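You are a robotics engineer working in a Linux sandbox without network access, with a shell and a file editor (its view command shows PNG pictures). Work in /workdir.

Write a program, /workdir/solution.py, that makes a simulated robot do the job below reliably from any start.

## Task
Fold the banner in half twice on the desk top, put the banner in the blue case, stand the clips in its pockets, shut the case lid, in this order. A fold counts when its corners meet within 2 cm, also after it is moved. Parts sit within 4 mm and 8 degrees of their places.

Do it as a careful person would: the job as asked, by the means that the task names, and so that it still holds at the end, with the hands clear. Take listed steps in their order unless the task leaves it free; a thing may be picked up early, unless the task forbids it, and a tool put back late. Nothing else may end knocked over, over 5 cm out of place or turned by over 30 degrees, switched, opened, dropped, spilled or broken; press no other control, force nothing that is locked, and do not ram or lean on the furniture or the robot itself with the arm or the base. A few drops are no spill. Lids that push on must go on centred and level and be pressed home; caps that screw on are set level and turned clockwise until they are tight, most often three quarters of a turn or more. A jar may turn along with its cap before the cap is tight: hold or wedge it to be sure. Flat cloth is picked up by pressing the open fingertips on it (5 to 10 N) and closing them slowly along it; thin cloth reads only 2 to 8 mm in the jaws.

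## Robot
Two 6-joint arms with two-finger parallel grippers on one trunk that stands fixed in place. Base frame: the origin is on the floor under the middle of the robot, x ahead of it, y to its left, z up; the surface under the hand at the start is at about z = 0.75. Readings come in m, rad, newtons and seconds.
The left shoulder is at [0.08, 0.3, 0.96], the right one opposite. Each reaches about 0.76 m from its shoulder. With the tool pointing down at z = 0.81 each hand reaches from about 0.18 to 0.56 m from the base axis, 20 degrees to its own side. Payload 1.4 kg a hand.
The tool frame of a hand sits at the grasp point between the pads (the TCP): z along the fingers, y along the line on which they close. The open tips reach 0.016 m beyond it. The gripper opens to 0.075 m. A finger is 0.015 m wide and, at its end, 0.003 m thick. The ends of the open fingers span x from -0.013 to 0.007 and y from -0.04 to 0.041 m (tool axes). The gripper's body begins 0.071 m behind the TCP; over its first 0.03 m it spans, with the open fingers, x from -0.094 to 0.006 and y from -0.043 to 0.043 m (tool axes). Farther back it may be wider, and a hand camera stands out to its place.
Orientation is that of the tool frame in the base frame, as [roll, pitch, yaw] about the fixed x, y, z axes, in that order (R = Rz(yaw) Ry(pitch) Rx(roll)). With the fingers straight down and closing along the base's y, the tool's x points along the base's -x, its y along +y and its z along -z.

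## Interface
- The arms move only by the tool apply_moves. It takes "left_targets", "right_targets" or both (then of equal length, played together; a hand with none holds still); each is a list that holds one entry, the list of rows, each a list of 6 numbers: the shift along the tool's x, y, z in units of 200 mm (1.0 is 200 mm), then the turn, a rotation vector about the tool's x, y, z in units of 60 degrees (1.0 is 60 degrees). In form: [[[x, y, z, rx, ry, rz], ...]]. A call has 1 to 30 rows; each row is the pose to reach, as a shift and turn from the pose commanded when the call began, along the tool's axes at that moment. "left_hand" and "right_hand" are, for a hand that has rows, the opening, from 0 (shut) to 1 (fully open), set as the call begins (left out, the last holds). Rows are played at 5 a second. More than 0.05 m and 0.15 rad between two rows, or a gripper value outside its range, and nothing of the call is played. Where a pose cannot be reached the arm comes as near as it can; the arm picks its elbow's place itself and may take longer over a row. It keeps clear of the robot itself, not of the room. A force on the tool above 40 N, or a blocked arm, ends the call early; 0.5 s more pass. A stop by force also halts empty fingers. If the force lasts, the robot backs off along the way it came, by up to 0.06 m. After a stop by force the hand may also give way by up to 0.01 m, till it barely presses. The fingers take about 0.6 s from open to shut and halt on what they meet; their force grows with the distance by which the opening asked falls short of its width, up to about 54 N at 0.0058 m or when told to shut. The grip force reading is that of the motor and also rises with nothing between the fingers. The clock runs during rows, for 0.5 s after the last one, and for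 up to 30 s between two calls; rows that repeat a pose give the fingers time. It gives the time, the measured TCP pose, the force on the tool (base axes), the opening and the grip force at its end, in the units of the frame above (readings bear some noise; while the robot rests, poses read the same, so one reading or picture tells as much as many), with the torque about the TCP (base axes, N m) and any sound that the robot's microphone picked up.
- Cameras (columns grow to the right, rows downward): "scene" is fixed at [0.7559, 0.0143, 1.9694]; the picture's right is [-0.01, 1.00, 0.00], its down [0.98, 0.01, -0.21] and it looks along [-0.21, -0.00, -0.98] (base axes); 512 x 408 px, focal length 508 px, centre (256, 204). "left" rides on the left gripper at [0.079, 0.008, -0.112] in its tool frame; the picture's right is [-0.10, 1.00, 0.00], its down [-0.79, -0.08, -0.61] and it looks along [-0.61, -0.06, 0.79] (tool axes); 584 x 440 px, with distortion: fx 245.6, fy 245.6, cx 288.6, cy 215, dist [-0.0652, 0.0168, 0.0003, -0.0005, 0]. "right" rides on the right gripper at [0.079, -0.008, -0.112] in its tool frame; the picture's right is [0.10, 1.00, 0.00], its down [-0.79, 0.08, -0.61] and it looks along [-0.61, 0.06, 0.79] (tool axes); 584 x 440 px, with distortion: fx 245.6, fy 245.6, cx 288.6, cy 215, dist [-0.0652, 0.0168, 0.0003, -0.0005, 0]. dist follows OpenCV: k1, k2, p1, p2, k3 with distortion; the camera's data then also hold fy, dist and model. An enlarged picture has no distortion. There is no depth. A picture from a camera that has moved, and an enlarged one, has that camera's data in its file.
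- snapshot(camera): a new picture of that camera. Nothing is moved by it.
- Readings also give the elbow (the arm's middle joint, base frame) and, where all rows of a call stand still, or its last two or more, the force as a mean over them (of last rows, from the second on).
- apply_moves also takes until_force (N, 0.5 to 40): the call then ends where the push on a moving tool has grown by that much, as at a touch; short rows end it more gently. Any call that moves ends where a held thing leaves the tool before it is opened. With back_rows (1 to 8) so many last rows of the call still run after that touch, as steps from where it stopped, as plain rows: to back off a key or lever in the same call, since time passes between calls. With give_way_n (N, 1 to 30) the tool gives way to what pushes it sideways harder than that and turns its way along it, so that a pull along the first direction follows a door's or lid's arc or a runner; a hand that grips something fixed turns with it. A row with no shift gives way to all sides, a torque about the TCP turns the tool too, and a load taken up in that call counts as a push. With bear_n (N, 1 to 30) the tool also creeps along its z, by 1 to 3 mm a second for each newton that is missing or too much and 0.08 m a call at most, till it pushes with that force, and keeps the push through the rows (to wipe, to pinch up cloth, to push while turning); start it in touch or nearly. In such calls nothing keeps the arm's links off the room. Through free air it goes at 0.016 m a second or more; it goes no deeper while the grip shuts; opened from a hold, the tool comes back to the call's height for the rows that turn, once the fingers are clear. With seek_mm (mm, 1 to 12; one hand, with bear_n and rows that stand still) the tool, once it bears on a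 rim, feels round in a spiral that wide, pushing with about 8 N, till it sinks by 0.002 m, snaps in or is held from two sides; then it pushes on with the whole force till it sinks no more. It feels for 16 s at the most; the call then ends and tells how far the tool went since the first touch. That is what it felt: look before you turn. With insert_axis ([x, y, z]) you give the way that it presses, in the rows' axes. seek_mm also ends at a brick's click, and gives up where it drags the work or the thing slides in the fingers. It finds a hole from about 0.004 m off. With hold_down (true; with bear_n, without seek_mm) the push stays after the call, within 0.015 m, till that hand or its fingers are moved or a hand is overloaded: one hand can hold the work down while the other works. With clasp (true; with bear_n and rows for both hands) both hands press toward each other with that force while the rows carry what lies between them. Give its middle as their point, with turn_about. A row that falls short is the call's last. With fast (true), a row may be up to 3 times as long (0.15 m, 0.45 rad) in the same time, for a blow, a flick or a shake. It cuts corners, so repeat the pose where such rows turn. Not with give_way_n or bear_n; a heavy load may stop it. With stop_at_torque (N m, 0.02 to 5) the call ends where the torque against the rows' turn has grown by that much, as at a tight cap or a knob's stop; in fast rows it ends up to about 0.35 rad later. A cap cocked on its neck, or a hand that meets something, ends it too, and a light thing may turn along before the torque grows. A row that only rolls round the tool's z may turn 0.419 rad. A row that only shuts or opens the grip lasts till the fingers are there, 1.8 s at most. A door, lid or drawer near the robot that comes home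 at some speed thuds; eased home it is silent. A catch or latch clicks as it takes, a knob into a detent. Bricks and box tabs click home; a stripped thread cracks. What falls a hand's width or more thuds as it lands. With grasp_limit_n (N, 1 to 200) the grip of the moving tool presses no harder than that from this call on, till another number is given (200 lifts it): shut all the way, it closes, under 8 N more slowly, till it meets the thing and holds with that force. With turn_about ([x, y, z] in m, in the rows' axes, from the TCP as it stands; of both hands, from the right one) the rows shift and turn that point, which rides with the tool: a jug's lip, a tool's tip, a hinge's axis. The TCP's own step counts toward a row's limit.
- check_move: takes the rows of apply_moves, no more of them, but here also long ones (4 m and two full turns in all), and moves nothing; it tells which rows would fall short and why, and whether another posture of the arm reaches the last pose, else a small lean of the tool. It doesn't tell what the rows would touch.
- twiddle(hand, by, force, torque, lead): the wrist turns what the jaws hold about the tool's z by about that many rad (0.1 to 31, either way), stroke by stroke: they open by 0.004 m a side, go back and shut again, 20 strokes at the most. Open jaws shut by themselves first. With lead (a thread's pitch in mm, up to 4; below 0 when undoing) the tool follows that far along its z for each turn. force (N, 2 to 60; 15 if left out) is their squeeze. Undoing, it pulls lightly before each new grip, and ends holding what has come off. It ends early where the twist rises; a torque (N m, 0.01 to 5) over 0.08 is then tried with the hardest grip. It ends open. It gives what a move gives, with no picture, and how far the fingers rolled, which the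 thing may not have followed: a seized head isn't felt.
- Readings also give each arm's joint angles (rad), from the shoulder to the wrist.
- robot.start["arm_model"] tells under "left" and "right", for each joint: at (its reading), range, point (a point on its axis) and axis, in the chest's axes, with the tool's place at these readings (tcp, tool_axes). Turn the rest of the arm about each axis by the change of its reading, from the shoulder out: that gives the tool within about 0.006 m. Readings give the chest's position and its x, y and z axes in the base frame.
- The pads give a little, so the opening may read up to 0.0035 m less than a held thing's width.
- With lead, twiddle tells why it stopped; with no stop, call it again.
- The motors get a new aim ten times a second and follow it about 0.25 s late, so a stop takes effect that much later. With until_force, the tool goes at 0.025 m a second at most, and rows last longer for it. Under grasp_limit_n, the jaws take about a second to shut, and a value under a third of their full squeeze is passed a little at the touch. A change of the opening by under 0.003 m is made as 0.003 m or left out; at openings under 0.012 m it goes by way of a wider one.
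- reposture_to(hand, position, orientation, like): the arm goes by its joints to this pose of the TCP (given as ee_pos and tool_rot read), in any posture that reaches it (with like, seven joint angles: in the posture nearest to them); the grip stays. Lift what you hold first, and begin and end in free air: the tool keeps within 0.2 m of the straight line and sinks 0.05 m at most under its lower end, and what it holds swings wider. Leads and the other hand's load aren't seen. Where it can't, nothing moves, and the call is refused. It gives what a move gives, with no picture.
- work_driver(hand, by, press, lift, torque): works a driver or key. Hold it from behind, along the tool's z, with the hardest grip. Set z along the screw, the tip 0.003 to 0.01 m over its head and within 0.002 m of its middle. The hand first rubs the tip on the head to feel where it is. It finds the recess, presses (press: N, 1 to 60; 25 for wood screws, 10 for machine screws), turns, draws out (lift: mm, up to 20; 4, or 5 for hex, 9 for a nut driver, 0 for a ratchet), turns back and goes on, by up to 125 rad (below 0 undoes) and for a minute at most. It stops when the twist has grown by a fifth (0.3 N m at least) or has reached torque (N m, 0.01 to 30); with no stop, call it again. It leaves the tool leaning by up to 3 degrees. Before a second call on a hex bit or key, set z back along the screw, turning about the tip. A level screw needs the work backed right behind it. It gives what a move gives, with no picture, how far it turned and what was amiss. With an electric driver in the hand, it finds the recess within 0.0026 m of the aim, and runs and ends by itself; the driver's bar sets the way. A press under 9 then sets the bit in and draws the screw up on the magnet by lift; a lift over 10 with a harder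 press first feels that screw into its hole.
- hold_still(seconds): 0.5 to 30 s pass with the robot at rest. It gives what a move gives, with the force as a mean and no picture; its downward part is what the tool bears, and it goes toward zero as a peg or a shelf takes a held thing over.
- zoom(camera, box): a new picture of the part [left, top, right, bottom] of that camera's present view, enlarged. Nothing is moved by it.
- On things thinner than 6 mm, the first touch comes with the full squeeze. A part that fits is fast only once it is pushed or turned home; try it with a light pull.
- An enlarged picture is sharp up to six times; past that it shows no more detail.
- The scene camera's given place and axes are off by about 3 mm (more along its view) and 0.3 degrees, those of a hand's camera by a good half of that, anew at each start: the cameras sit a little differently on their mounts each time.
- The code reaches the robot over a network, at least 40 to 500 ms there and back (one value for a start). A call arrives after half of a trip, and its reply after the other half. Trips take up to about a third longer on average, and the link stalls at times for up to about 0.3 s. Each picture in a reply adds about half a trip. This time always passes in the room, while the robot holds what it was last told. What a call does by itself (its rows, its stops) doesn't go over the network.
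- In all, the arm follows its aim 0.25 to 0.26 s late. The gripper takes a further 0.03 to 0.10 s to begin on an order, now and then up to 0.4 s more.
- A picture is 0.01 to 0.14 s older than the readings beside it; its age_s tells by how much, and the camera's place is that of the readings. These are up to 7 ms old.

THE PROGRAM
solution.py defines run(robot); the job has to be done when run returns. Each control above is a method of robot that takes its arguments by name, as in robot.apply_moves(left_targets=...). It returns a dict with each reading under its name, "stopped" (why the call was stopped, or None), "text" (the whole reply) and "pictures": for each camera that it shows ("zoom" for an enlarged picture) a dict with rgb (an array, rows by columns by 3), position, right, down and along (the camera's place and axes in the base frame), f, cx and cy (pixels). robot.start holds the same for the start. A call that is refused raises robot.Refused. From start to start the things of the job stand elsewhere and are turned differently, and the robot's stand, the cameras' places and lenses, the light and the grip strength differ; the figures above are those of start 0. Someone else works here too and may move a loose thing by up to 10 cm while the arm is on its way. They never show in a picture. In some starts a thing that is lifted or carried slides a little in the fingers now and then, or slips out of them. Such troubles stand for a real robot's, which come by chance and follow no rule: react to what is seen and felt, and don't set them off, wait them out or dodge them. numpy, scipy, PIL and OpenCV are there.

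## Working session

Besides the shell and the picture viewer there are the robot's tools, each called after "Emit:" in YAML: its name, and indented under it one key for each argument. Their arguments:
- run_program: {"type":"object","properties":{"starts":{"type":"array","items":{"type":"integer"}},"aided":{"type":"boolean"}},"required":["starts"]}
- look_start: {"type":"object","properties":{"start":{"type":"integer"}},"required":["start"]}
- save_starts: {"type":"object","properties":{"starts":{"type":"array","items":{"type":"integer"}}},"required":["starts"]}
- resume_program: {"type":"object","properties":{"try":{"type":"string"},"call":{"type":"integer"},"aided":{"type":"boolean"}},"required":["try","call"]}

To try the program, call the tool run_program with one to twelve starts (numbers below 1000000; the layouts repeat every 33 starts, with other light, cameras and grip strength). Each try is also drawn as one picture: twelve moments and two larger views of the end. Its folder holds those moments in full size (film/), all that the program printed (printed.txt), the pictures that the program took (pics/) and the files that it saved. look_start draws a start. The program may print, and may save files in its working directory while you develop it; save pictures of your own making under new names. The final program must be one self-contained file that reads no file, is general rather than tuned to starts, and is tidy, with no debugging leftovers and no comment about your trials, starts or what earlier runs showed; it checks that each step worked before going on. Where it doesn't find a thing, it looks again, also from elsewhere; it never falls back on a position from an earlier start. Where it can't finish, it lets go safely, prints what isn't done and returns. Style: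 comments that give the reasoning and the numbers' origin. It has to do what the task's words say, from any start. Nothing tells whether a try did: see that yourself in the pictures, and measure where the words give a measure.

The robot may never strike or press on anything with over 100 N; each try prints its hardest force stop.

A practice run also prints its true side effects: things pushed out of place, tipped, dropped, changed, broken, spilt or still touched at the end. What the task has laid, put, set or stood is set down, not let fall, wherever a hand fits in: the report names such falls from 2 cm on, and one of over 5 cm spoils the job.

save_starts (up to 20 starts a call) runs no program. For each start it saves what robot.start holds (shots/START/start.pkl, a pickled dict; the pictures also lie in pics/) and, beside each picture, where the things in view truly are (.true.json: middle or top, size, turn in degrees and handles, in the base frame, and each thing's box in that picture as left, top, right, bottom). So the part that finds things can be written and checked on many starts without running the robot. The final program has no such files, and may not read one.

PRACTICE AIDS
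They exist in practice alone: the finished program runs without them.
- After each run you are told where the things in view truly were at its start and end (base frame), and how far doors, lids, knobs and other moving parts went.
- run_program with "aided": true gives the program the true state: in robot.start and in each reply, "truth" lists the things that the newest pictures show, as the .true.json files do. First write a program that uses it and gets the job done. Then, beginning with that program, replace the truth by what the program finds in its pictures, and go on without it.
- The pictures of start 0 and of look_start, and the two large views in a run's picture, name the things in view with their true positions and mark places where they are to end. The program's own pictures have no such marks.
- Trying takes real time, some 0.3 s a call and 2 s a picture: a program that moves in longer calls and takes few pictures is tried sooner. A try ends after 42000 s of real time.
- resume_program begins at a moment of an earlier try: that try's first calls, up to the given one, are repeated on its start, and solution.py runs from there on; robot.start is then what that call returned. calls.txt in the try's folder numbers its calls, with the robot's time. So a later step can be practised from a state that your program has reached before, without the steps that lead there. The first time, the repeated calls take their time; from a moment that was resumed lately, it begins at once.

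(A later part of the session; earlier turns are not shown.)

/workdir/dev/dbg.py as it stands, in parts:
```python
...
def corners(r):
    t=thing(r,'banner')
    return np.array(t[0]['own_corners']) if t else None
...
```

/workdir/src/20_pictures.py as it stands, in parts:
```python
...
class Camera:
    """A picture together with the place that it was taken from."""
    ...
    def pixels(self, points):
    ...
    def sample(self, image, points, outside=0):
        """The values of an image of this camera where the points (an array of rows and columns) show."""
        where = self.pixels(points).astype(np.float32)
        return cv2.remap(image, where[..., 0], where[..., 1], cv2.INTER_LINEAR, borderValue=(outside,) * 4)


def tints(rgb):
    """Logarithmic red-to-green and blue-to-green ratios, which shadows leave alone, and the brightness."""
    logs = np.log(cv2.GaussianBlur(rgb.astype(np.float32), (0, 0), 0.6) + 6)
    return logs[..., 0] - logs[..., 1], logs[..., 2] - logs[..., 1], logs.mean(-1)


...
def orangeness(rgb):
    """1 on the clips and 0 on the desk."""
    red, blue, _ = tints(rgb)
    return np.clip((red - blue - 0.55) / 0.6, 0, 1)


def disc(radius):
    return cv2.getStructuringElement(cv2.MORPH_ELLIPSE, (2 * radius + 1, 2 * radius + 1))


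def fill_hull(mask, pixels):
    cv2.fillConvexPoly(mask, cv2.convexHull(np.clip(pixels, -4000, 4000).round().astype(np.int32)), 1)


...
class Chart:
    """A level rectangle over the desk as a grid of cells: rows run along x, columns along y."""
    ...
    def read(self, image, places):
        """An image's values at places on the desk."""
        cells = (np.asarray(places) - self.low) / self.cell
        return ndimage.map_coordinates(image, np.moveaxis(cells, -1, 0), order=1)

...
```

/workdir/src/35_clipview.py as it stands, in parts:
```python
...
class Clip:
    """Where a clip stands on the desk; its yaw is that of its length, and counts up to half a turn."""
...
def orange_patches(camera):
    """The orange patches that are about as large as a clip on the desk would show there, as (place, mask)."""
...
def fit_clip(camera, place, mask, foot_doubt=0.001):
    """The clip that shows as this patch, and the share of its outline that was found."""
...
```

View /workdir/v/b.png

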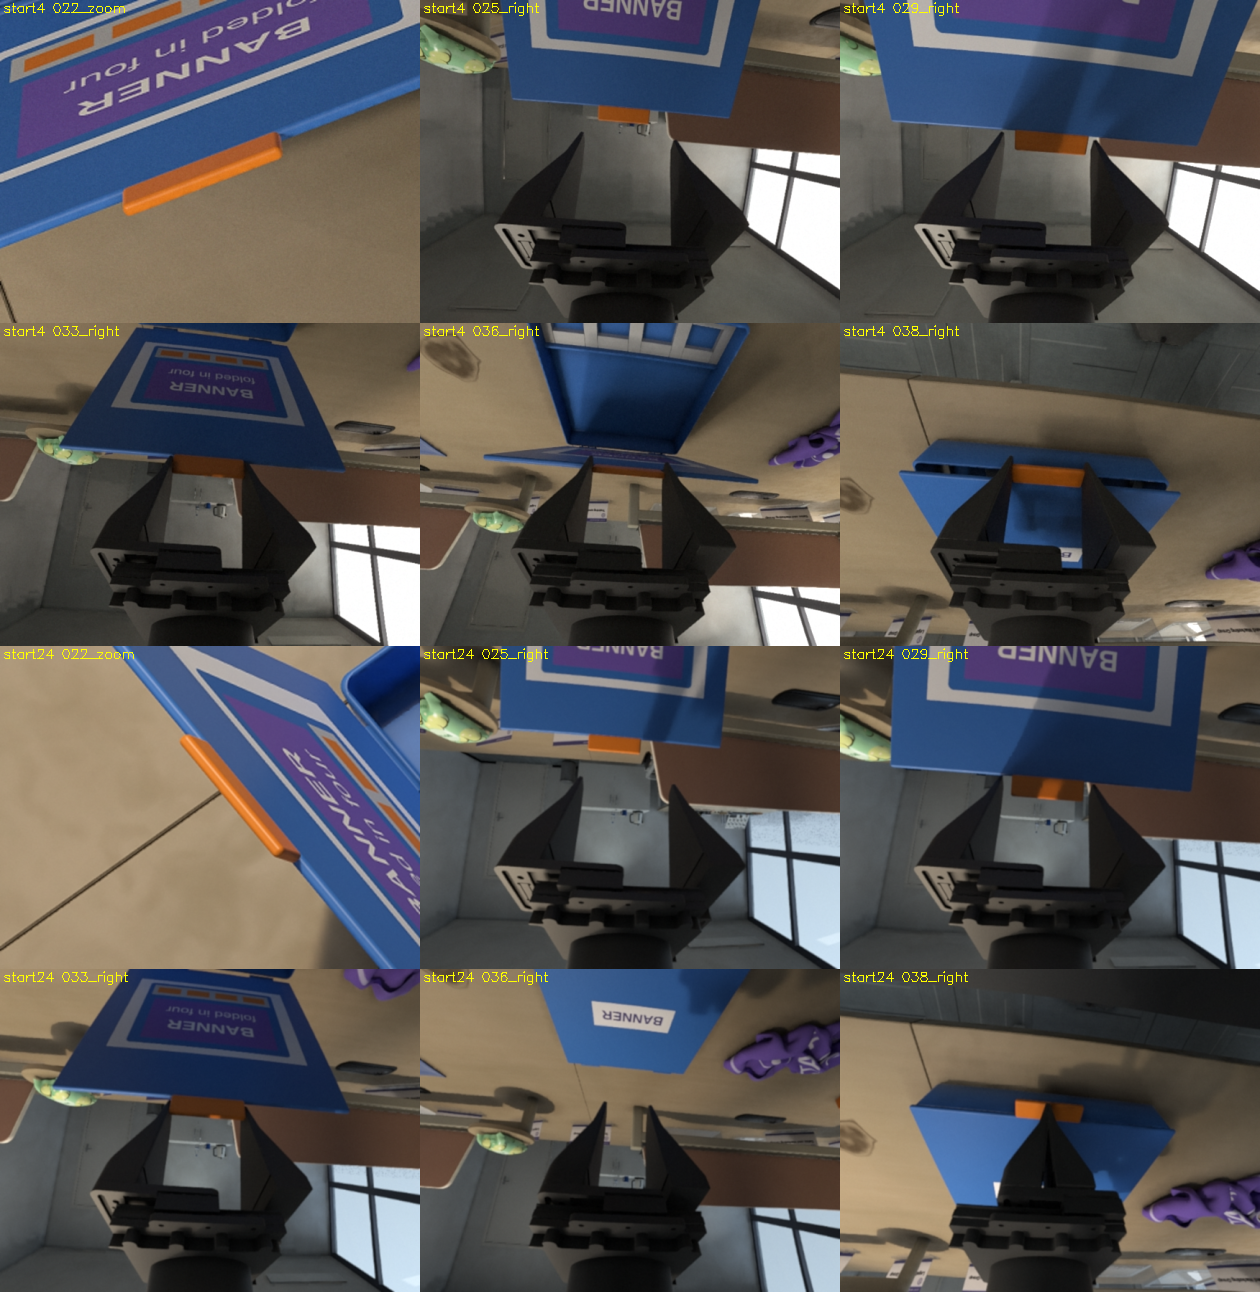

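View /workdir/v/a.png

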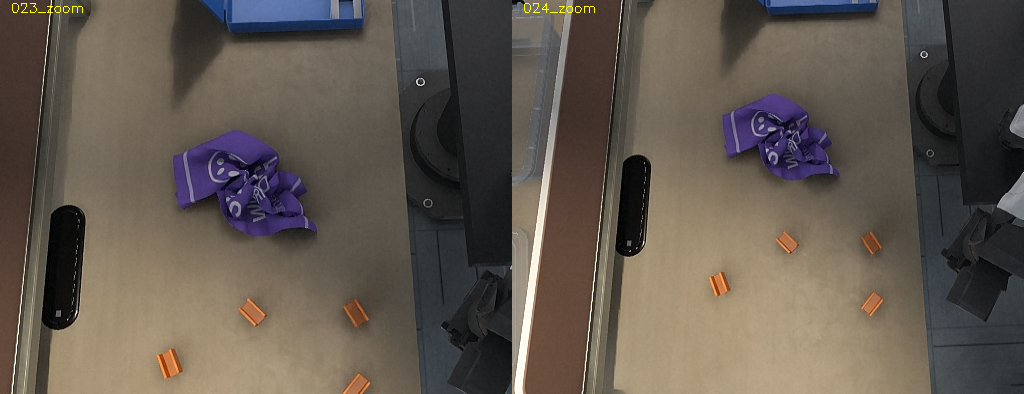

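```bash
cd /workdir; grep clips runs/016_start15/log.txt | head -3 | cut -c1-250; cat > dev/lib.py <<'E'
import glob,json,pickle,os,sys
exec(''.join(open(f).read() for f in sorted(glob.glob('/workdir/src/*.py')))+open('/workdir/dev/dbg.py').read())
np.set_printoptions(precision=4,suppress=True,linewidth=200)
def log(*x): print(*x)
def load(png):
    d=json.load(open(png[:-4]+'.json')); d['rgb']=cv2.imread(png)[...,::-1].copy(); c=Camera(d); c.hidden=np.zeros(c.rgb.shape[:2],bool); return c
E
python3 - <<'P'
exec(open('dev/lib.py').read())
c=load('runs/016_start15/pics/024_zoom.png')
for p in orange_patches(c):
    k,f=fit_clip(c,*p); print(k.place,k.yaw,f,p[1].sum())
o=orangeness(c.rgb); print(o[290:320:3,345:375:3].round(1))
P
grep -h -B2 "left the tool" runs/016_*/log.txt | cut -c1-120
```

```text
[25.8|100] clips [(array([0.349, 0.505]), 120, np.float64(0.9)), (array([0.519, 0.499]), 136, np.float64(0.71)), (array([0.65 , 0.577]), 113, np.float64(0.83))]
[43.3|170] clips [(array([0.65 , 0.577]), 113, np.float64(0.83))]
[0.3479 0.5025] 2.0923692394717404 0.8928571428571429 208
[0.5174 0.495 ] 2.3813415894179233 0.7176470588235294 124
[0.6498 0.5714] 1.9549965298464989 0.8297872340425532 304
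[[0.  0.  0.  0.  0.  0.  0.  0.  0.  0. ]
 [0.  0.  0.  0.  0.  0.  0.  0.  0.  0. ]
 [0.  0.  0.  0.  0.  0.  0.  0.  0.  0. ]
 [0.  0.  0.  0.  0.  0.  0.  0.  0.  0. ]
 [0.  0.  0.  0.  0.  0.2 0.  0.  0.  0. ]
 [0.  0.  0.  0.  0.  0.5 0.4 0.1 0.  0. ]
 [0.  0.  0.  0.  0.5 0.5 0.4 0.4 0.5 0. ]
 [0.  0.  0.  0.6 0.7 0.4 0.4 0.7 0.5 0. ]
 [0.  0.  0.3 0.6 0.4 0.4 0.5 0.8 0.2 0. ]
 [0.  0.  0.4 0.4 0.4 0.4 1.  0.3 0.  0. ]]
[201.5|1220] edge [0.34  0.621] [0.353 0.261] 0.36 425 -4.21
[201.5|1220] ROUND diagonal False
[213.0|1308] STOP apply_moves stopped in row 2 (left hand): the held thing left the tool; the commanded pose is now the 
--
[80.1|332] tail [439,-54] 401
[80.1|332]   ban  [[365,285,201],[393,185,1],[431,-54,1],[391,135,1]] 0.3 227 [225,242,193,251]
[88.9|399] STOP apply_moves stopped in row 2 (right hand): the held thing left the tool; the commanded pose is now the m
--
[138.4|920] edge [0.419 0.425] [0.433 0.023] 0.403 411 -0.79
[138.4|920] ROUND edge False
[148.6|1002] STOP apply_moves stopped in row 2 (left hand): the held thing left the tool; the commanded pose is now the 
--
[154.8|1024]   ban  [[431,413,1],[560,385,4],[495,20,8],[429,49,1]] 0.61 32 [132,371,72,364]
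[154.8|1024] ROUND diagonal False
[163.2|1090] STOP apply_moves stopped in row 2 (left hand): the held thing left the tool; the commanded pose is now the 
--
[194.9|1174]   ban  [[555,319,1],[451,110,1],[491,-106,1],[556,-27,2]] 0.38 32 [233,220,102,346]
[194.9|1174] ROUND diagonal False
[203.2|1237] STOP apply_moves stopped in row 2 (left hand): the held thing left the tool; the commanded pose is now the 
--
[244.7|1525] edge [0.354 0.302] [ 0.36  -0.093] 0.395 407 -2.74
[244.7|1525] ROUND edge False
[252.9|1570] STOP apply_moves stopped in row 2 (left hand): the held thing left the tool; the commanded pose is now the 
```

```bash
cd /workdir; python3 - <<'P'
exec(open('dev/lib.py').read())
def stats(f,T):
    c=load(f); r,b,l=tints(c.rgb)
    lid=[x for x in T if x['name']=='case lid'][0]; o=np.array([lid['pivot'][0]-.131,lid['pivot'][1]])
    ch=Chart(o+[-.15,.15],o+[.3,.79],0,0.005); R,B=c.sample(r,ch.points,np.nan),c.sample(b,ch.points,np.nan)
    out=[]
    for x in T:
        if 'clip' in x['name']:
            m=np.zeros(r.shape,np.uint8); fill_hull(m,c.pixels(Clip(*x['centre'][:2],np.radians(x['yaw'])).corners())); m=cv2.erode(m,disc(3))>0
            if m.sum()>3: out.append(np.c_[r[m],b[m]])
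    if not out: return
    out=np.vstack(out); k=out[:,0]>0.25
    if k.sum()<3: return
    print(f.split('/')[1],'desk',np.round([np.nanmedian(R),np.nanmedian(B)],2),'p95',np.round([np.nanpercentile(R[B<0],90),np.nanpercentile(B,5)],2),'clip r',np.percentile(out[k,0],[10,50,90]).round(2),'b',np.percentile(out[k,1],[10,50,90]).round(2))
for d in sorted(glob.glob('runs/016_*')+glob.glob('runs/013_start1[46]')+glob.glob('runs/013_start24')):
    n=int(d.split('start')[1]); T=json.load(open(f'shots/{n}/pics/000_scene.true.json'))['things']
    fs=sorted(glob.glob(d+'/pics/02[2-6]_zoom.png'))
    if fs: stats(fs[-1],T)
for n in range(1,33,2):
    T=json.load(open(f'shots/{n}/pics/000_scene.true.json'))['things']; stats(f'shots/{n}/pics/000_left.png',T)
P
```

```text
013_start14 desk [ 0.06 -0.15] p95 [ 0.07 -0.2 ] clip r [0.41 0.48 0.7 ] b [-1.08 -0.54 -0.44]
013_start16 desk [ 0.13 -0.21] p95 [ 0.15 -0.26] clip r [0.48 0.62 0.71] b [-1.26 -0.87 -0.61]
016_start0 desk [ 0.12 -0.23] p95 [ 0.14 -0.29] clip r [0.46 0.57 0.84] b [-1.64 -0.75 -0.52]
016_start13 desk [ 0.12 -0.13] p95 [ 0.13 -0.18] clip r [0.38 0.59 0.76] b [-1.26 -0.75 -0.39]
016_start15 desk [ 0.1  -0.14] p95 [ 0.12 -0.21] clip r [0.41 0.45 0.57] b [-0.65 -0.44 -0.36]
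016_start17 desk [ 0.06 -0.13] p95 [ 0.07 -0.18] clip r [0.41 0.52 0.66] b [-1.19 -0.73 -0.49]
016_start2 desk [ 0.06 -0.11] p95 [ 0.08 -0.2 ] clip r [0.36 0.43 0.5 ] b [-0.58 -0.42 -0.31]
016_start22 desk [ 0.14 -0.22] p95 [ 0.16 -0.27] clip r [0.46 0.55 0.73] b [-1.14 -0.58 -0.39]
016_start25 desk [ 0.16 -0.26] p95 [ 0.18 -0.3 ] clip r [0.53 0.61 0.74] b [-1.15 -0.77 -0.61]
016_start27 desk [ 0.12 -0.19] p95 [ 0.15 -0.23] clip r [0.46 0.52 0.59] b [-0.67 -0.49 -0.41]
016_start30 desk [ 0.11 -0.14] p95 [ 0.13 -0.19] clip r [0.5  0.59 0.78] b [-1.27 -0.72 -0.55]
016_start4 desk [ 0.15 -0.24] p95 [ 0.16 -0.29] clip r [0.47 0.62 0.77] b [-1.28 -0.81 -0.54]
016_start7 desk [ 0.09 -0.14] p95 [ 0.1  -0.18] clip r [0.45 0.51 0.66] b [-0.89 -0.54 -0.36]
016_start8 desk [ 0.16 -0.24] p95 [ 0.17 -0.27] clip r [0.5  0.66 0.79] b [-1.16 -0.83 -0.56]
1 desk [ 0.12 -0.17] p95 [ 0.14 -0.25] clip r [0.44 0.61 0.79] b [-1.32 -0.79 -0.54]
3 desk [ 0.12 -0.18] p95 [ 0.15 -0.29] clip r [0.42 0.63 0.81] b [-1.47 -1.01 -0.53]
5 desk [ 0.11 -0.14] p95 [ 0.13 -0.2 ] clip r [0.5  0.58 0.86] b [-1.61 -0.86 -0.54]
7 desk [ 0.13 -0.16] p95 [ 0.15 -0.2 ] clip r [0.45 0.63 0.82] b [-1.46 -0.88 -0.49]
9 desk [ 0.06 -0.14] p95 [ 0.08 -0.22] clip r [0.49 0.57 0.79] b [-1.59 -1.01 -0.62]
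11 desk [ 0.13 -0.15] p95 [ 0.16 -0.23] clip r [0.33 0.53 0.9 ] b [-1.57 -0.56 -0.25]
13 desk [ 0.04 -0.  ] p95 [ 0.09 -0.15] clip r [0.36 0.58 0.7 ] b [-1.39 -0.92 -0.4 ]
15 desk [ 0.08 -0.1 ] p95 [ 0.13 -0.22] clip r [0.37 0.6  0.96] b [-1.8  -0.88 -0.43]
17 desk [ 0.09 -0.17] p95 [ 0.1  -0.23] clip r [0.38 0.65 0.92] b [-1.56 -0.94 -0.36]
19 desk [ 0.14 -0.16] p95 [ 0.17 -0.25] clip r [0.49 0.66 0.86] b [-1.69 -0.96 -0.56]
21 desk [ 0.14 -0.21] p95 [ 0.17 -0.27] clip r [0.42 0.64 0.76] b [-1.21 -0.83 -0.48]
23 desk [ 0.16 -0.2 ] p95 [ 0.19 -0.29] clip r [0.41 0.65 0.77] b [-1.55 -0.89 -0.45]
25 desk [ 0.17 -0.27] p95 [ 0.19 -0.34] clip r [0.39 0.63 0.82] b [-1.23 -0.82  0.52]
27 desk [ 0.12 -0.19] p95 [ 0.15 -0.25] clip r [0.34 0.64 0.8 ] b [-1.79 -1.12 -0.39]
29 desk [ 0.1  -0.17] p95 [ 0.17 -0.3 ] clip r [0.42 0.55 0.79] b [-1.46 -1.   -0.54]
31 desk [ 0.17 -0.25] p95 [ 0.19 -0.31] clip r [0.36 0.67 0.82] b [-1.64 -1.03 -0.43]
```

```bash
cd /workdir && ls -la . src dev && wc -l src/*.py
```

```text
.:
total 160
drwxr-xr-x 11 agent agent   4096 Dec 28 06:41 .
drwxr-xr-x 22 root  root    4096 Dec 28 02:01 ..
drwxr-xr-x  2 agent agent   4096 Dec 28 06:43 __pycache__
drwxr-xr-x  2 agent agent   4096 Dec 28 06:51 dev
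drwxr-xr-x  2 agent agent   4096 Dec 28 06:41 old
drwxr-xr-x  2 agent agent   4096 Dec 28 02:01 pics
drwxr-xr-x 65 agent agent   4096 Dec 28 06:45 runs
drwxr-xr-x 35 agent agent   4096 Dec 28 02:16 shots
-rw-r--r--  1 agent agent 107110 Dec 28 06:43 solution.py
drwxr-xr-x  2 agent agent   4096 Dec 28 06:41 src
drwxr-xr-x  3 agent agent   4096 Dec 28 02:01 start0
drwxr-xr-x  3 agent agent   4096 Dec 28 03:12 v

dev:
total 168
drwxr-xr-x  2 agent agent 4096 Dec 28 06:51 .
drwxr-xr-x 11 agent agent 4096 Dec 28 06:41 ..
-rw-r--r--  1 agent agent 1323 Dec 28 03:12 am.py
-rwxr-xr-x  1 agent agent  122 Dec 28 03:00 b.sh
-rw-r--r--  1 agent agent 2663 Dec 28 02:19 base0.py
-rw-r--r--  1 agent agent 2654 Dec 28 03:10 cm.py
-rw-r--r--  1 agent agent 1882 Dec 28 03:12 cm2.py
-rw-r--r--  1 agent agent 2870 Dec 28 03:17 cm3.py
-rw-r--r--  1 agent agent 1325 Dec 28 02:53 colstat.py
-rw-r--r--  1 agent agent 7563 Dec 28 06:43 dbg.py
-rw-r--r--  1 agent agent 1052 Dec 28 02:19 e1.py
-rw-r--r--  1 agent agent  471 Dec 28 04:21 e10.py
-rw-r--r--  1 agent agent 4823 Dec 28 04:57 e11.py
-rw-r--r--  1 agent agent 6113 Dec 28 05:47 e12.py
-rw-r--r--  1 agent agent 1114 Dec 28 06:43 e13.py
-rw-r--r--  1 agent agent  982 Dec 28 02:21 e2.py
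-rw-r--r--  1 agent agent 1184 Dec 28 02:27 e3.py
-rw-r--r--  1 agent agent 1879 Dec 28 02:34 e4.py
-rw-r--r--  1 agent agent 2069 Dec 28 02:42 e5.py
-rw-r--r--  1 agent agent 2332 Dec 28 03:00 e6.py
-rw-r--r--  1 agent agent 1106 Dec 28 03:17 e7.py
-rw-r--r--  1 agent agent   66 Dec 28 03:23 e8.py
-rw-r--r--  1 agent agent 2715 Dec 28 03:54 e9.py
-rw-r--r--  1 agent agent 1027 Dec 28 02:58 kfit.py
-rwxr-xr-x  1 agent agent  228 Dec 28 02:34 last.sh
-rw-r--r--  1 agent agent  390 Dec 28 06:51 lib.py
-rw-r--r--  1 agent agent 6878 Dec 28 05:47 mock.py
-rwxr-xr-x  1 agent agent  181 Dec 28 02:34 pics.sh
-rw-r--r--  1 agent agent 1328 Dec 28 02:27 poseerr.py
-rw-r--r--  1 agent agent 1210 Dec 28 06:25 ps.py
-rwxr-xr-x  1 agent agent  438 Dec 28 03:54 r.sh
-rw-r--r--  1 agent agent  518 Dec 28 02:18 sheet.py
-rw-r--r--  1 agent agent  396 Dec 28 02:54 t1.py
-rw-r--r--  1 agent agent 1324 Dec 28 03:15 t2.py
-rw-r--r--  1 agent agent 1003 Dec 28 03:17 t3.py
-rw-r--r--  1 agent agent  762 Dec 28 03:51 t4.py
-rw-r--r--  1 agent agent 1005 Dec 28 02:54 tv.py
-rwxr-xr-x  1 agent agent  874 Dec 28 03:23 views.sh

src:
total 124
drwxr-xr-x  2 agent agent  4096 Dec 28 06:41 .
drwxr-xr-x 11 agent agent  4096 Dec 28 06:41 ..
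-rw-r--r--  1 agent agent 15244 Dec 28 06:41 10_motion.py
-rw-r--r--  1 agent agent  4801 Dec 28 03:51 20_pictures.py
-rw-r--r--  1 agent agent  7053 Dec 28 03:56 25_fitting.py
-rw-r--r--  1 agent agent  3746 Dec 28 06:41 27_models.py
-rw-r--r--  1 agent agent  7319 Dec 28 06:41 30_bannerview.py
-rw-r--r--  1 agent agent  2157 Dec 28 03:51 35_clipview.py
-rw-r--r--  1 agent agent  8006 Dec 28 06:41 40_eyes.py
-rw-r--r--  1 agent agent  4964 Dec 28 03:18 45_calibration.py
-rw-r--r--  1 agent agent  2845 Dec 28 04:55 48_crew.py
-rw-r--r--  1 agent agent 12162 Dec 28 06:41 50_cloth.py
-rw-r--r--  1 agent agent  8773 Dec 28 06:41 55_spread.py
-rw-r--r--  1 agent agent  7714 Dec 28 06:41 60_fold.py
-rw-r--r--  1 agent agent 11080 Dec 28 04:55 70_clips.py
-rw-r--r--  1 agent agent  2569 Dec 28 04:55 80_lid.py
  341 src/10_motion.py
  104 src/20_pictures.py
  132 src/25_fitting.py
   71 src/27_models.py
  132 src/30_bannerview.py
   44 src/35_clipview.py
  131 src/40_eyes.py
   91 src/45_calibration.py
   65 src/48_crew.py
  220 src/50_cloth.py
  153 src/55_spread.py
  130 src/60_fold.py
  189 src/70_clips.py
   46 src/80_lid.py
 1849 total
```

```bash
cd /workdir && cat src/00*.py src/10_motion.py
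```

```text
from copy import copy
from functools import lru_cache
from itertools import permutations, product

import numpy as np
import cv2
from scipy import ndimage
from scipy.optimize import least_squares
from scipy.spatial.transform import Rotation

# ---------------------------------------------------------------------------------------------
# Geometry of the arms
# ---------------------------------------------------------------------------------------------

HANDS = ("left", "right")
SIDE = {"left": 1.0, "right": -1.0}
OTHER = {"left": "right", "right": "left"}
DESK_Z = 0.75
TIP = 0.016  # the fingertips reach this far beyond the TCP
FULL_GAP = 0.075
ROW_TIME, LONGEST_ROW = 0.2, 0.11
UP = np.array([0.0, 0.0, 1.0])
POINTING_DOWN = np.diag([-1.0, 1.0, -1.0])

# Link sizes and joint ranges, read off robot.start["arm_model"].
ARM_ROOT = {hand: np.array([0.06, 0.3 * SIDE[hand]]) for hand in HANDS}
SHOULDER_OUT, SHOULDER_Z = 0.02, 0.96
UPPER_ARM, FOREARM, WRIST_LINK, ELBOW_ZERO = 0.264, 0.2523, 0.074, 0.240
WRIST_TO_TCP = np.array([0.0437, 0.0, 0.1664])
JOINT_LOW = np.array([-2.58, -1.536, 0.30, -1.536, -1.536, -2.059])
JOINT_HIGH = np.array([2.58, 2.059, 3.054, 1.536, 1.536, 2.059])
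MOST_TWIST = 1.92  # of the hand's yaw from the arm's own direction: the last joint's range, less a margin
# Friction stops each joint short of its command; this is four fifths of that angle, so as not to overshoot.
JOINT_DRAG = np.radians([0.25, 1.0, 0.8, 0.6, 0.35, 0.6])
# Spheres (x, y, z, radius in the tool's axes) round wrist, gripper, fingers and camera, sized from pictures.
HAND_SPHERES = np.array([[-0.044, 0, -0.166, 0.045], [-0.044, 0, -0.115, 0.052], [-0.04, 0.035, -0.07, 0.035],
                         [-0.04, -0.035, -0.07, 0.035], [-0.02, 0.035, -0.03, 0.022], [-0.02, -0.035, -0.03, 0.022],
                         [-0.003, 0.025, 0.004, 0.012], [-0.003, -0.025, 0.004, 0.012], [0.035, 0, -0.125, 0.022],
                         [0.079, 0, -0.112, 0.025]])


class Trouble(Exception):
    """A step failed in a way that the program cannot mend."""


def unit(v):
    return np.asarray(v, float) / (np.linalg.norm(v) + 1e-12)


def norm(v):
    return float(np.linalg.norm(v))


def wrap(angle, period=2 * np.pi):
    return (angle + period / 2) % period - period / 2


def bearing(v):
    return float(np.arctan2(v[1], v[0]))


def heading(angle):
    return np.array([np.cos(angle), np.sin(angle)])


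def across(v):
    """The plane vector v turned a quarter turn to the left."""
    return np.array([-v[1], v[0]])


def at(xy, height):
    """The point this high above the desk."""
    return np.array([xy[0], xy[1], DESK_Z + height])


def turn(rotvec):
    return cv2.Rodrigues(np.asarray(rotvec, float))[0]


def yawed(yaw):
    return turn(UP * yaw)


def turn_between(a, b):
    """Rotation vector, in base axes, that takes orientation a to b."""
    return Rotation.from_matrix(b @ a.T).as_rotvec()


def tool(yaw, tilt=0.0, toward=None):
    """Fingers down, closing across the direction yaw, then swung out by tilt toward a bearing."""
    toward = yaw if toward is None else toward
    axis = np.array([np.sin(toward), -np.cos(toward), 0.0])
    return turn(axis * tilt) @ turn(UP * yaw) @ POINTING_DOWN


def outward(hand, point):
    """The bearing of a point as seen from the arm's first joint."""
    return bearing(np.asarray(point)[:2] - ARM_ROOT[hand])


def joints_for(hand, position, axes):
    """Inverse kinematics: the six joint angles, and by how far (m) the pose is beyond the stretched arm."""
    wrist = position - axes @ WRIST_TO_TCP
    swing = outward(hand, wrist)
    local = turn(-UP * swing) @ axes
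    sideways = np.arcsin(np.clip(local[1, 2], -1, 1))
    pitch = np.arctan2(local[0, 2], local[2, 2]) % (2 * np.pi)
    roll = bearing(((turn([0, pitch, 0]) @ turn([-sideways, 0, 0])).T @ local)[:, 0])
    out = norm(wrist[:2] - ARM_ROOT[hand]) - SHOULDER_OUT - WRIST_LINK * np.sin(pitch)
    up = wrist[2] - SHOULDER_Z - WRIST_LINK * np.cos(pitch)
    span = np.hypot(out, up)
    bend = np.arccos(np.clip((span**2 - UPPER_ARM**2 - FOREARM**2) / (2 * UPPER_ARM * FOREARM), -1, 1))
    shoulder = np.arctan2(out, up) - np.arctan2(FOREARM * np.sin(bend), UPPER_ARM + FOREARM * np.cos(bend))
    elbow = bend + ELBOW_ZERO
    joints = np.array([swing, shoulder, elbow, wrap(pitch - shoulder - elbow), sideways, roll])
    return joints, max(0.0, span - UPPER_ARM - FOREARM)


def pose_for(hand, joints):
    """Forward kinematics."""
    swing, shoulder, elbow, wrist, sideways, roll = joints
    slopes = np.array([shoulder, shoulder + elbow - ELBOW_ZERO, shoulder + elbow + wrist])
    links = np.array([UPPER_ARM, FOREARM, WRIST_LINK])
    centre = np.append(ARM_ROOT[hand] + heading(swing) * (SHOULDER_OUT + links @ np.sin(slopes)),
                       SHOULDER_Z + links @ np.cos(slopes))
    axes = turn(UP * swing) @ turn([0, slopes[2], 0]) @ turn([-sideways, 0, 0]) @ turn(UP * roll)
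    return centre + axes @ WRIST_TO_TCP, axes


def jacobian(hand, joints):
    """Shift and turn of the tool (rows) for each joint (columns)."""
    position, axes = pose_for(hand, joints)
    nudged = [pose_for(hand, joints + 1e-5 * step) for step in np.eye(6)]
    return np.array([np.append(p - position, turn_between(axes, r)) for p, r in nudged]).T / 1e-5


def joint_room(hand, position, axes):
    """How far (rad) the joint nearest to a limit stays from it at this pose; below 0 if out of reach."""
    joints, beyond = joints_for(hand, position, axes)
    return float(np.minimum(joints - JOINT_LOW, JOINT_HIGH - joints).min()) - 10 * beyond


def blend(a, b, share):
    return a[0] + (b[0] - a[0]) * share, turn(turn_between(a[1], b[1]) * share) @ a[1]


def stride(a, b):
    """The distance between two poses; as in a row's limits, 3 rad count as a metre."""
    return max(norm(b[0] - a[0]), norm(turn_between(a[1], b[1])) / 3)


def within_reach(hand, pose):
    """The pose, with the fingers swung outward as far as it takes to keep the joints off their limits."""
    point, axes = pose
    pivot = np.append(-across(heading(outward(hand, point))), 0)
    best, most = pose, -np.inf
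    for tilt in np.arange(0, 1.2, 0.03):
        leaning = turn(pivot * tilt) @ axes
        room = joint_room(hand, point, leaning)
        if room > 0.05:
            return point, leaning
        if room > most + 0.01:
            best, most = (point, leaning), room
    return best


def swung(hand, a, b, share):
    """A pose between a and b on an arc round the arm's root, on which no joint turns the long way round."""
    polar = [np.array([outward(hand, p), norm(p[:2] - ARM_ROOT[hand]), p[2]]) for p, _ in (a, b)]
    swing, radius, z = polar[0] + share * (polar[1] - polar[0])
    joints = [joints_for(hand, *pose)[0] for pose in (a, b)]
    axes = pose_for(hand, joints[0] + share * (joints[1] - joints[0]))[1]
    return np.append(ARM_ROOT[hand] + radius * heading(swing), z), axes


def arm_spheres(hand, pose):
    """Middles and radii of spheres that hold the arm from the elbow on."""
    point, axes = pose
    swing, shoulder, elbow, wrist = joints_for(hand, point, axes)[0][:4]

    def along(slope):
        return np.append(np.sin(slope) * heading(swing), np.cos(slope))

    joint = np.append(ARM_ROOT[hand] + SHOULDER_OUT * heading(swing), SHOULDER_Z) + UPPER_ARM * along(shoulder)
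    forearm = joint + np.outer(np.linspace(0, FOREARM, 5), along(shoulder + elbow - ELBOW_ZERO))
    motor = point - axes @ WRIST_TO_TCP + 0.055 * along(shoulder + elbow + wrist - np.pi / 2)
    middles = np.vstack([forearm, motor, point + HAND_SPHERES[:, :3] @ axes.T])
    return middles, np.concatenate([[0.05] * 5, [0.042], HAND_SPHERES[:, 3]])


def between_arms(poses):
    """How far the two arms stay from each other."""
    (left, left_radii), (right, right_radii) = (arm_spheres(hand, poses[hand]) for hand in HANDS)
    return float((np.linalg.norm(left[:, None] - right, axis=-1) - left_radii[:, None] - right_radii).min())


def yaw_of(axes):
    """The yaw that tool() was given, for a tool that leans by less than a quarter turn."""
    lean = np.cross(axes[:, 2], -UP)
    return bearing(turn(unit(lean) * np.arccos(np.clip(-axes[2, 2], -1, 1))) @ -axes[:, 0])


def upright(hand, point, yaw=None, room=0.15):
    """The pose at a point with the fingers as near to vertical as the reach allows."""
    point, out = np.array(point, float), outward(hand, point)
    yaw = out if yaw is None else out + np.clip(wrap(yaw - out), -1.8, 1.8)
    poses = [(point, tool(yaw, tilt, out)) for tilt in np.arange(0, 1.6, 0.04)]
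    rooms = [min(joint_room(hand, *pose), room) for pose in poses]
    return poses[int(np.argmax(rooms))]


def fingertips(pose):
    return pose[0] + TIP * pose[1][:, 2]


def fingertips_at(hand, point, axes):
    """The pose with the fingertips at a point, its axes turned and swung outward no more than the joints require."""
    out = outward(hand, point)
    twist = wrap(yaw_of(axes) - out)
    axes = yawed(np.clip(twist, -MOST_TWIST, MOST_TWIST) - twist) @ axes
    best, most = None, -np.inf
    for tilt in np.arange(0, 1.6, 0.04):
        leaning = turn(np.append(-across(heading(out)), 0) * tilt) @ axes
        pose = point - TIP * leaning[:, 2], leaning
        room = joint_room(hand, *pose)
        if room > 0.11:
            return pose
        if room > most + 0.01:
            best, most = pose, room
    return best


class Arms:
    """Moves the hands to true poses in the base frame, making up for the joints' zero errors and friction."""

    def __init__(self, robot):
        self.robot = robot
        self.state = robot.start
        self.zero_error = {hand: np.zeros(6) for hand in HANDS}
        self.sent, self.aim, self.lead = {}, {}, {}
        for hand in HANDS:
            self.take_reading_as_aim(hand)

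    def reading(self, hand):
        axes = Rotation.from_euler("xyz", self.state[hand + "_tool_rot"]).as_matrix()
        return np.array(self.state[hand + "_ee_pos"]), axes

    def joints(self, hand):
        return joints_for(hand, *self.reading(hand))[0] + self.zero_error[hand]

    def pose(self, hand):
        return pose_for(hand, self.joints(hand))

    def gap(self, hand):
        return self.state[hand + "_finger_gap"]

    def set_zero_error(self, hand, zero_error):
        self.aim[hand] = pose_for(hand, joints_for(hand, *self.aim[hand])[0] + zero_error - self.zero_error[hand])
        self.zero_error[hand] = zero_error

    def take_reading_as_aim(self, hand):
        self.sent[hand], self.aim[hand], self.lead[hand] = self.reading(hand), self.pose(hand), np.zeros(6)

    def _commands(self, hand, poses):
        """The poses to ask for: each joint's command leads by its drag in the direction in which it moves."""
        commands, before = [], joints_for(hand, *self.aim[hand])[0]
        for pose in poses:
            joints, lead = joints_for(hand, *pose)[0], self.lead[hand]
            self.lead[hand] = np.clip(lead + 3 * (joints - before), np.minimum(lead, -JOINT_DRAG), np.maximum(lead, JOINT_DRAG))
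            commands.append(pose_for(hand, np.clip(joints + self.lead[hand] - self.zero_error[hand], JOINT_LOW, JOINT_HIGH)))
            before = joints
        return commands

    def play(self, rows, gaps=None, **options):
        """One call of apply_moves. Returns why it was stopped, if it was."""
        commands = {hand: self._commands(hand, poses) for hand, poses in rows.items()}
        for hand, poses in commands.items():
            origin, axes = self.sent[hand]
            options[hand + "_targets"] = [[
                (axes.T @ (p - origin) / 0.2).tolist() + (axes.T @ turn_between(axes, r) / (np.pi / 3)).tolist()
                for p, r in poses]]
            if max(map(stride, [self.sent[hand]] + poses, poses)) > 0.049:
                options["fast"] = True
        for hand, gap in (gaps or {}).items():
            options[hand + "_hand"] = float(np.clip(gap / FULL_GAP, 0, 1))
        self.state = self.robot.apply_moves(**options)
        for hand, poses in rows.items():
            if self.state["stopped"]:
                self.take_reading_as_aim(hand)
            else:
                self.sent[hand], self.aim[hand] = commands[hand][-1], poses[-1]
        return self.state["stopped"]

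    def follow(self, paths, speed=0.2, gaps=None, wait=0, **options):
        """Move the hands in step through their waypoints; speed is in m/s, or a list with one for each leg."""
        legs = len(next(iter(paths.values())))
        rows = {hand: [] for hand in paths}
        for leg, pace in enumerate(np.broadcast_to(speed, legs)):
            ends = {hand: (path[leg - 1] if leg else self.aim[hand], path[leg]) for hand, path in paths.items()}
            count = max(1, int(np.ceil(max(stride(*pair) for pair in ends.values()) / (ROW_TIME * pace))))
            shares = np.arange(1, count + 1) / count
            if leg == legs - 1 and pace > 0.15:
                shares = np.insert(shares, -1, 1 - 0.25 / count)  # a gentle stop, as the wrist trails
            for hand, pair in ends.items():
                rows[hand] += [within_reach(hand, blend(*pair, share)) for share in shares]
        return self.play_all(rows, gaps, wait, **options)

    def play_all(self, rows, gaps=None, wait=0, **options):
        """Any number of rows; a hand that has fewer waits for the other."""
        count = max(map(len, rows.values())) + wait
        steps = {hand: [self.aim[hand]] for hand in rows}
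        for index in range(count):
            ends = {hand: (steps[hand][-1], poses[min(index, len(poses) - 1)]) for hand, poses in rows.items()}
            parts = 1 + int(max(stride(*pair) for pair in ends.values()) / LONGEST_ROW)
            for hand, pair in ends.items():
                steps[hand] += [blend(*pair, part / parts) for part in range(1, parts + 1)]
        for first in range(1, len(next(iter(steps.values()))), 30):
            stopped = self.play({hand: poses[first:first + 30] for hand, poses in steps.items()}, gaps, **options)
            if stopped:
                return stopped
        return None

    def go(self, hand, *waypoints, gap=None, **options):
        return self.follow({hand: list(waypoints)}, gaps=None if gap is None else {hand: gap}, **options)

    def grip(self, gaps, **options):
        return self.play({hand: [self.aim[hand]] for hand in gaps}, gaps, **options)

    def settle(self, hands, tolerance=0.001, tries=4):
        """Nudge the joints' commands till the hands, which must be free of contact, rest at their aims."""
        for _ in range(tries):
            off = [hand for hand in hands if stride(self.pose(hand), self.aim[hand]) > tolerance]
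            if not off:
                return
            for hand in off:
                miss = joints_for(hand, *self.aim[hand])[0] - self.joints(hand)
                way = np.sign(miss)
                # A joint sticks till its command is a whole drag ahead; what it already has of that counts.
                lead = way * np.maximum(way * (self.lead[hand] + miss), 0.8 * JOINT_DRAG)
                self.lead[hand] = np.where(np.abs(miss) > 0.001, lead, self.lead[hand])
            self.play({hand: [self.aim[hand]] for hand in off})cat: 'src/00*.py': No such file or directory
```

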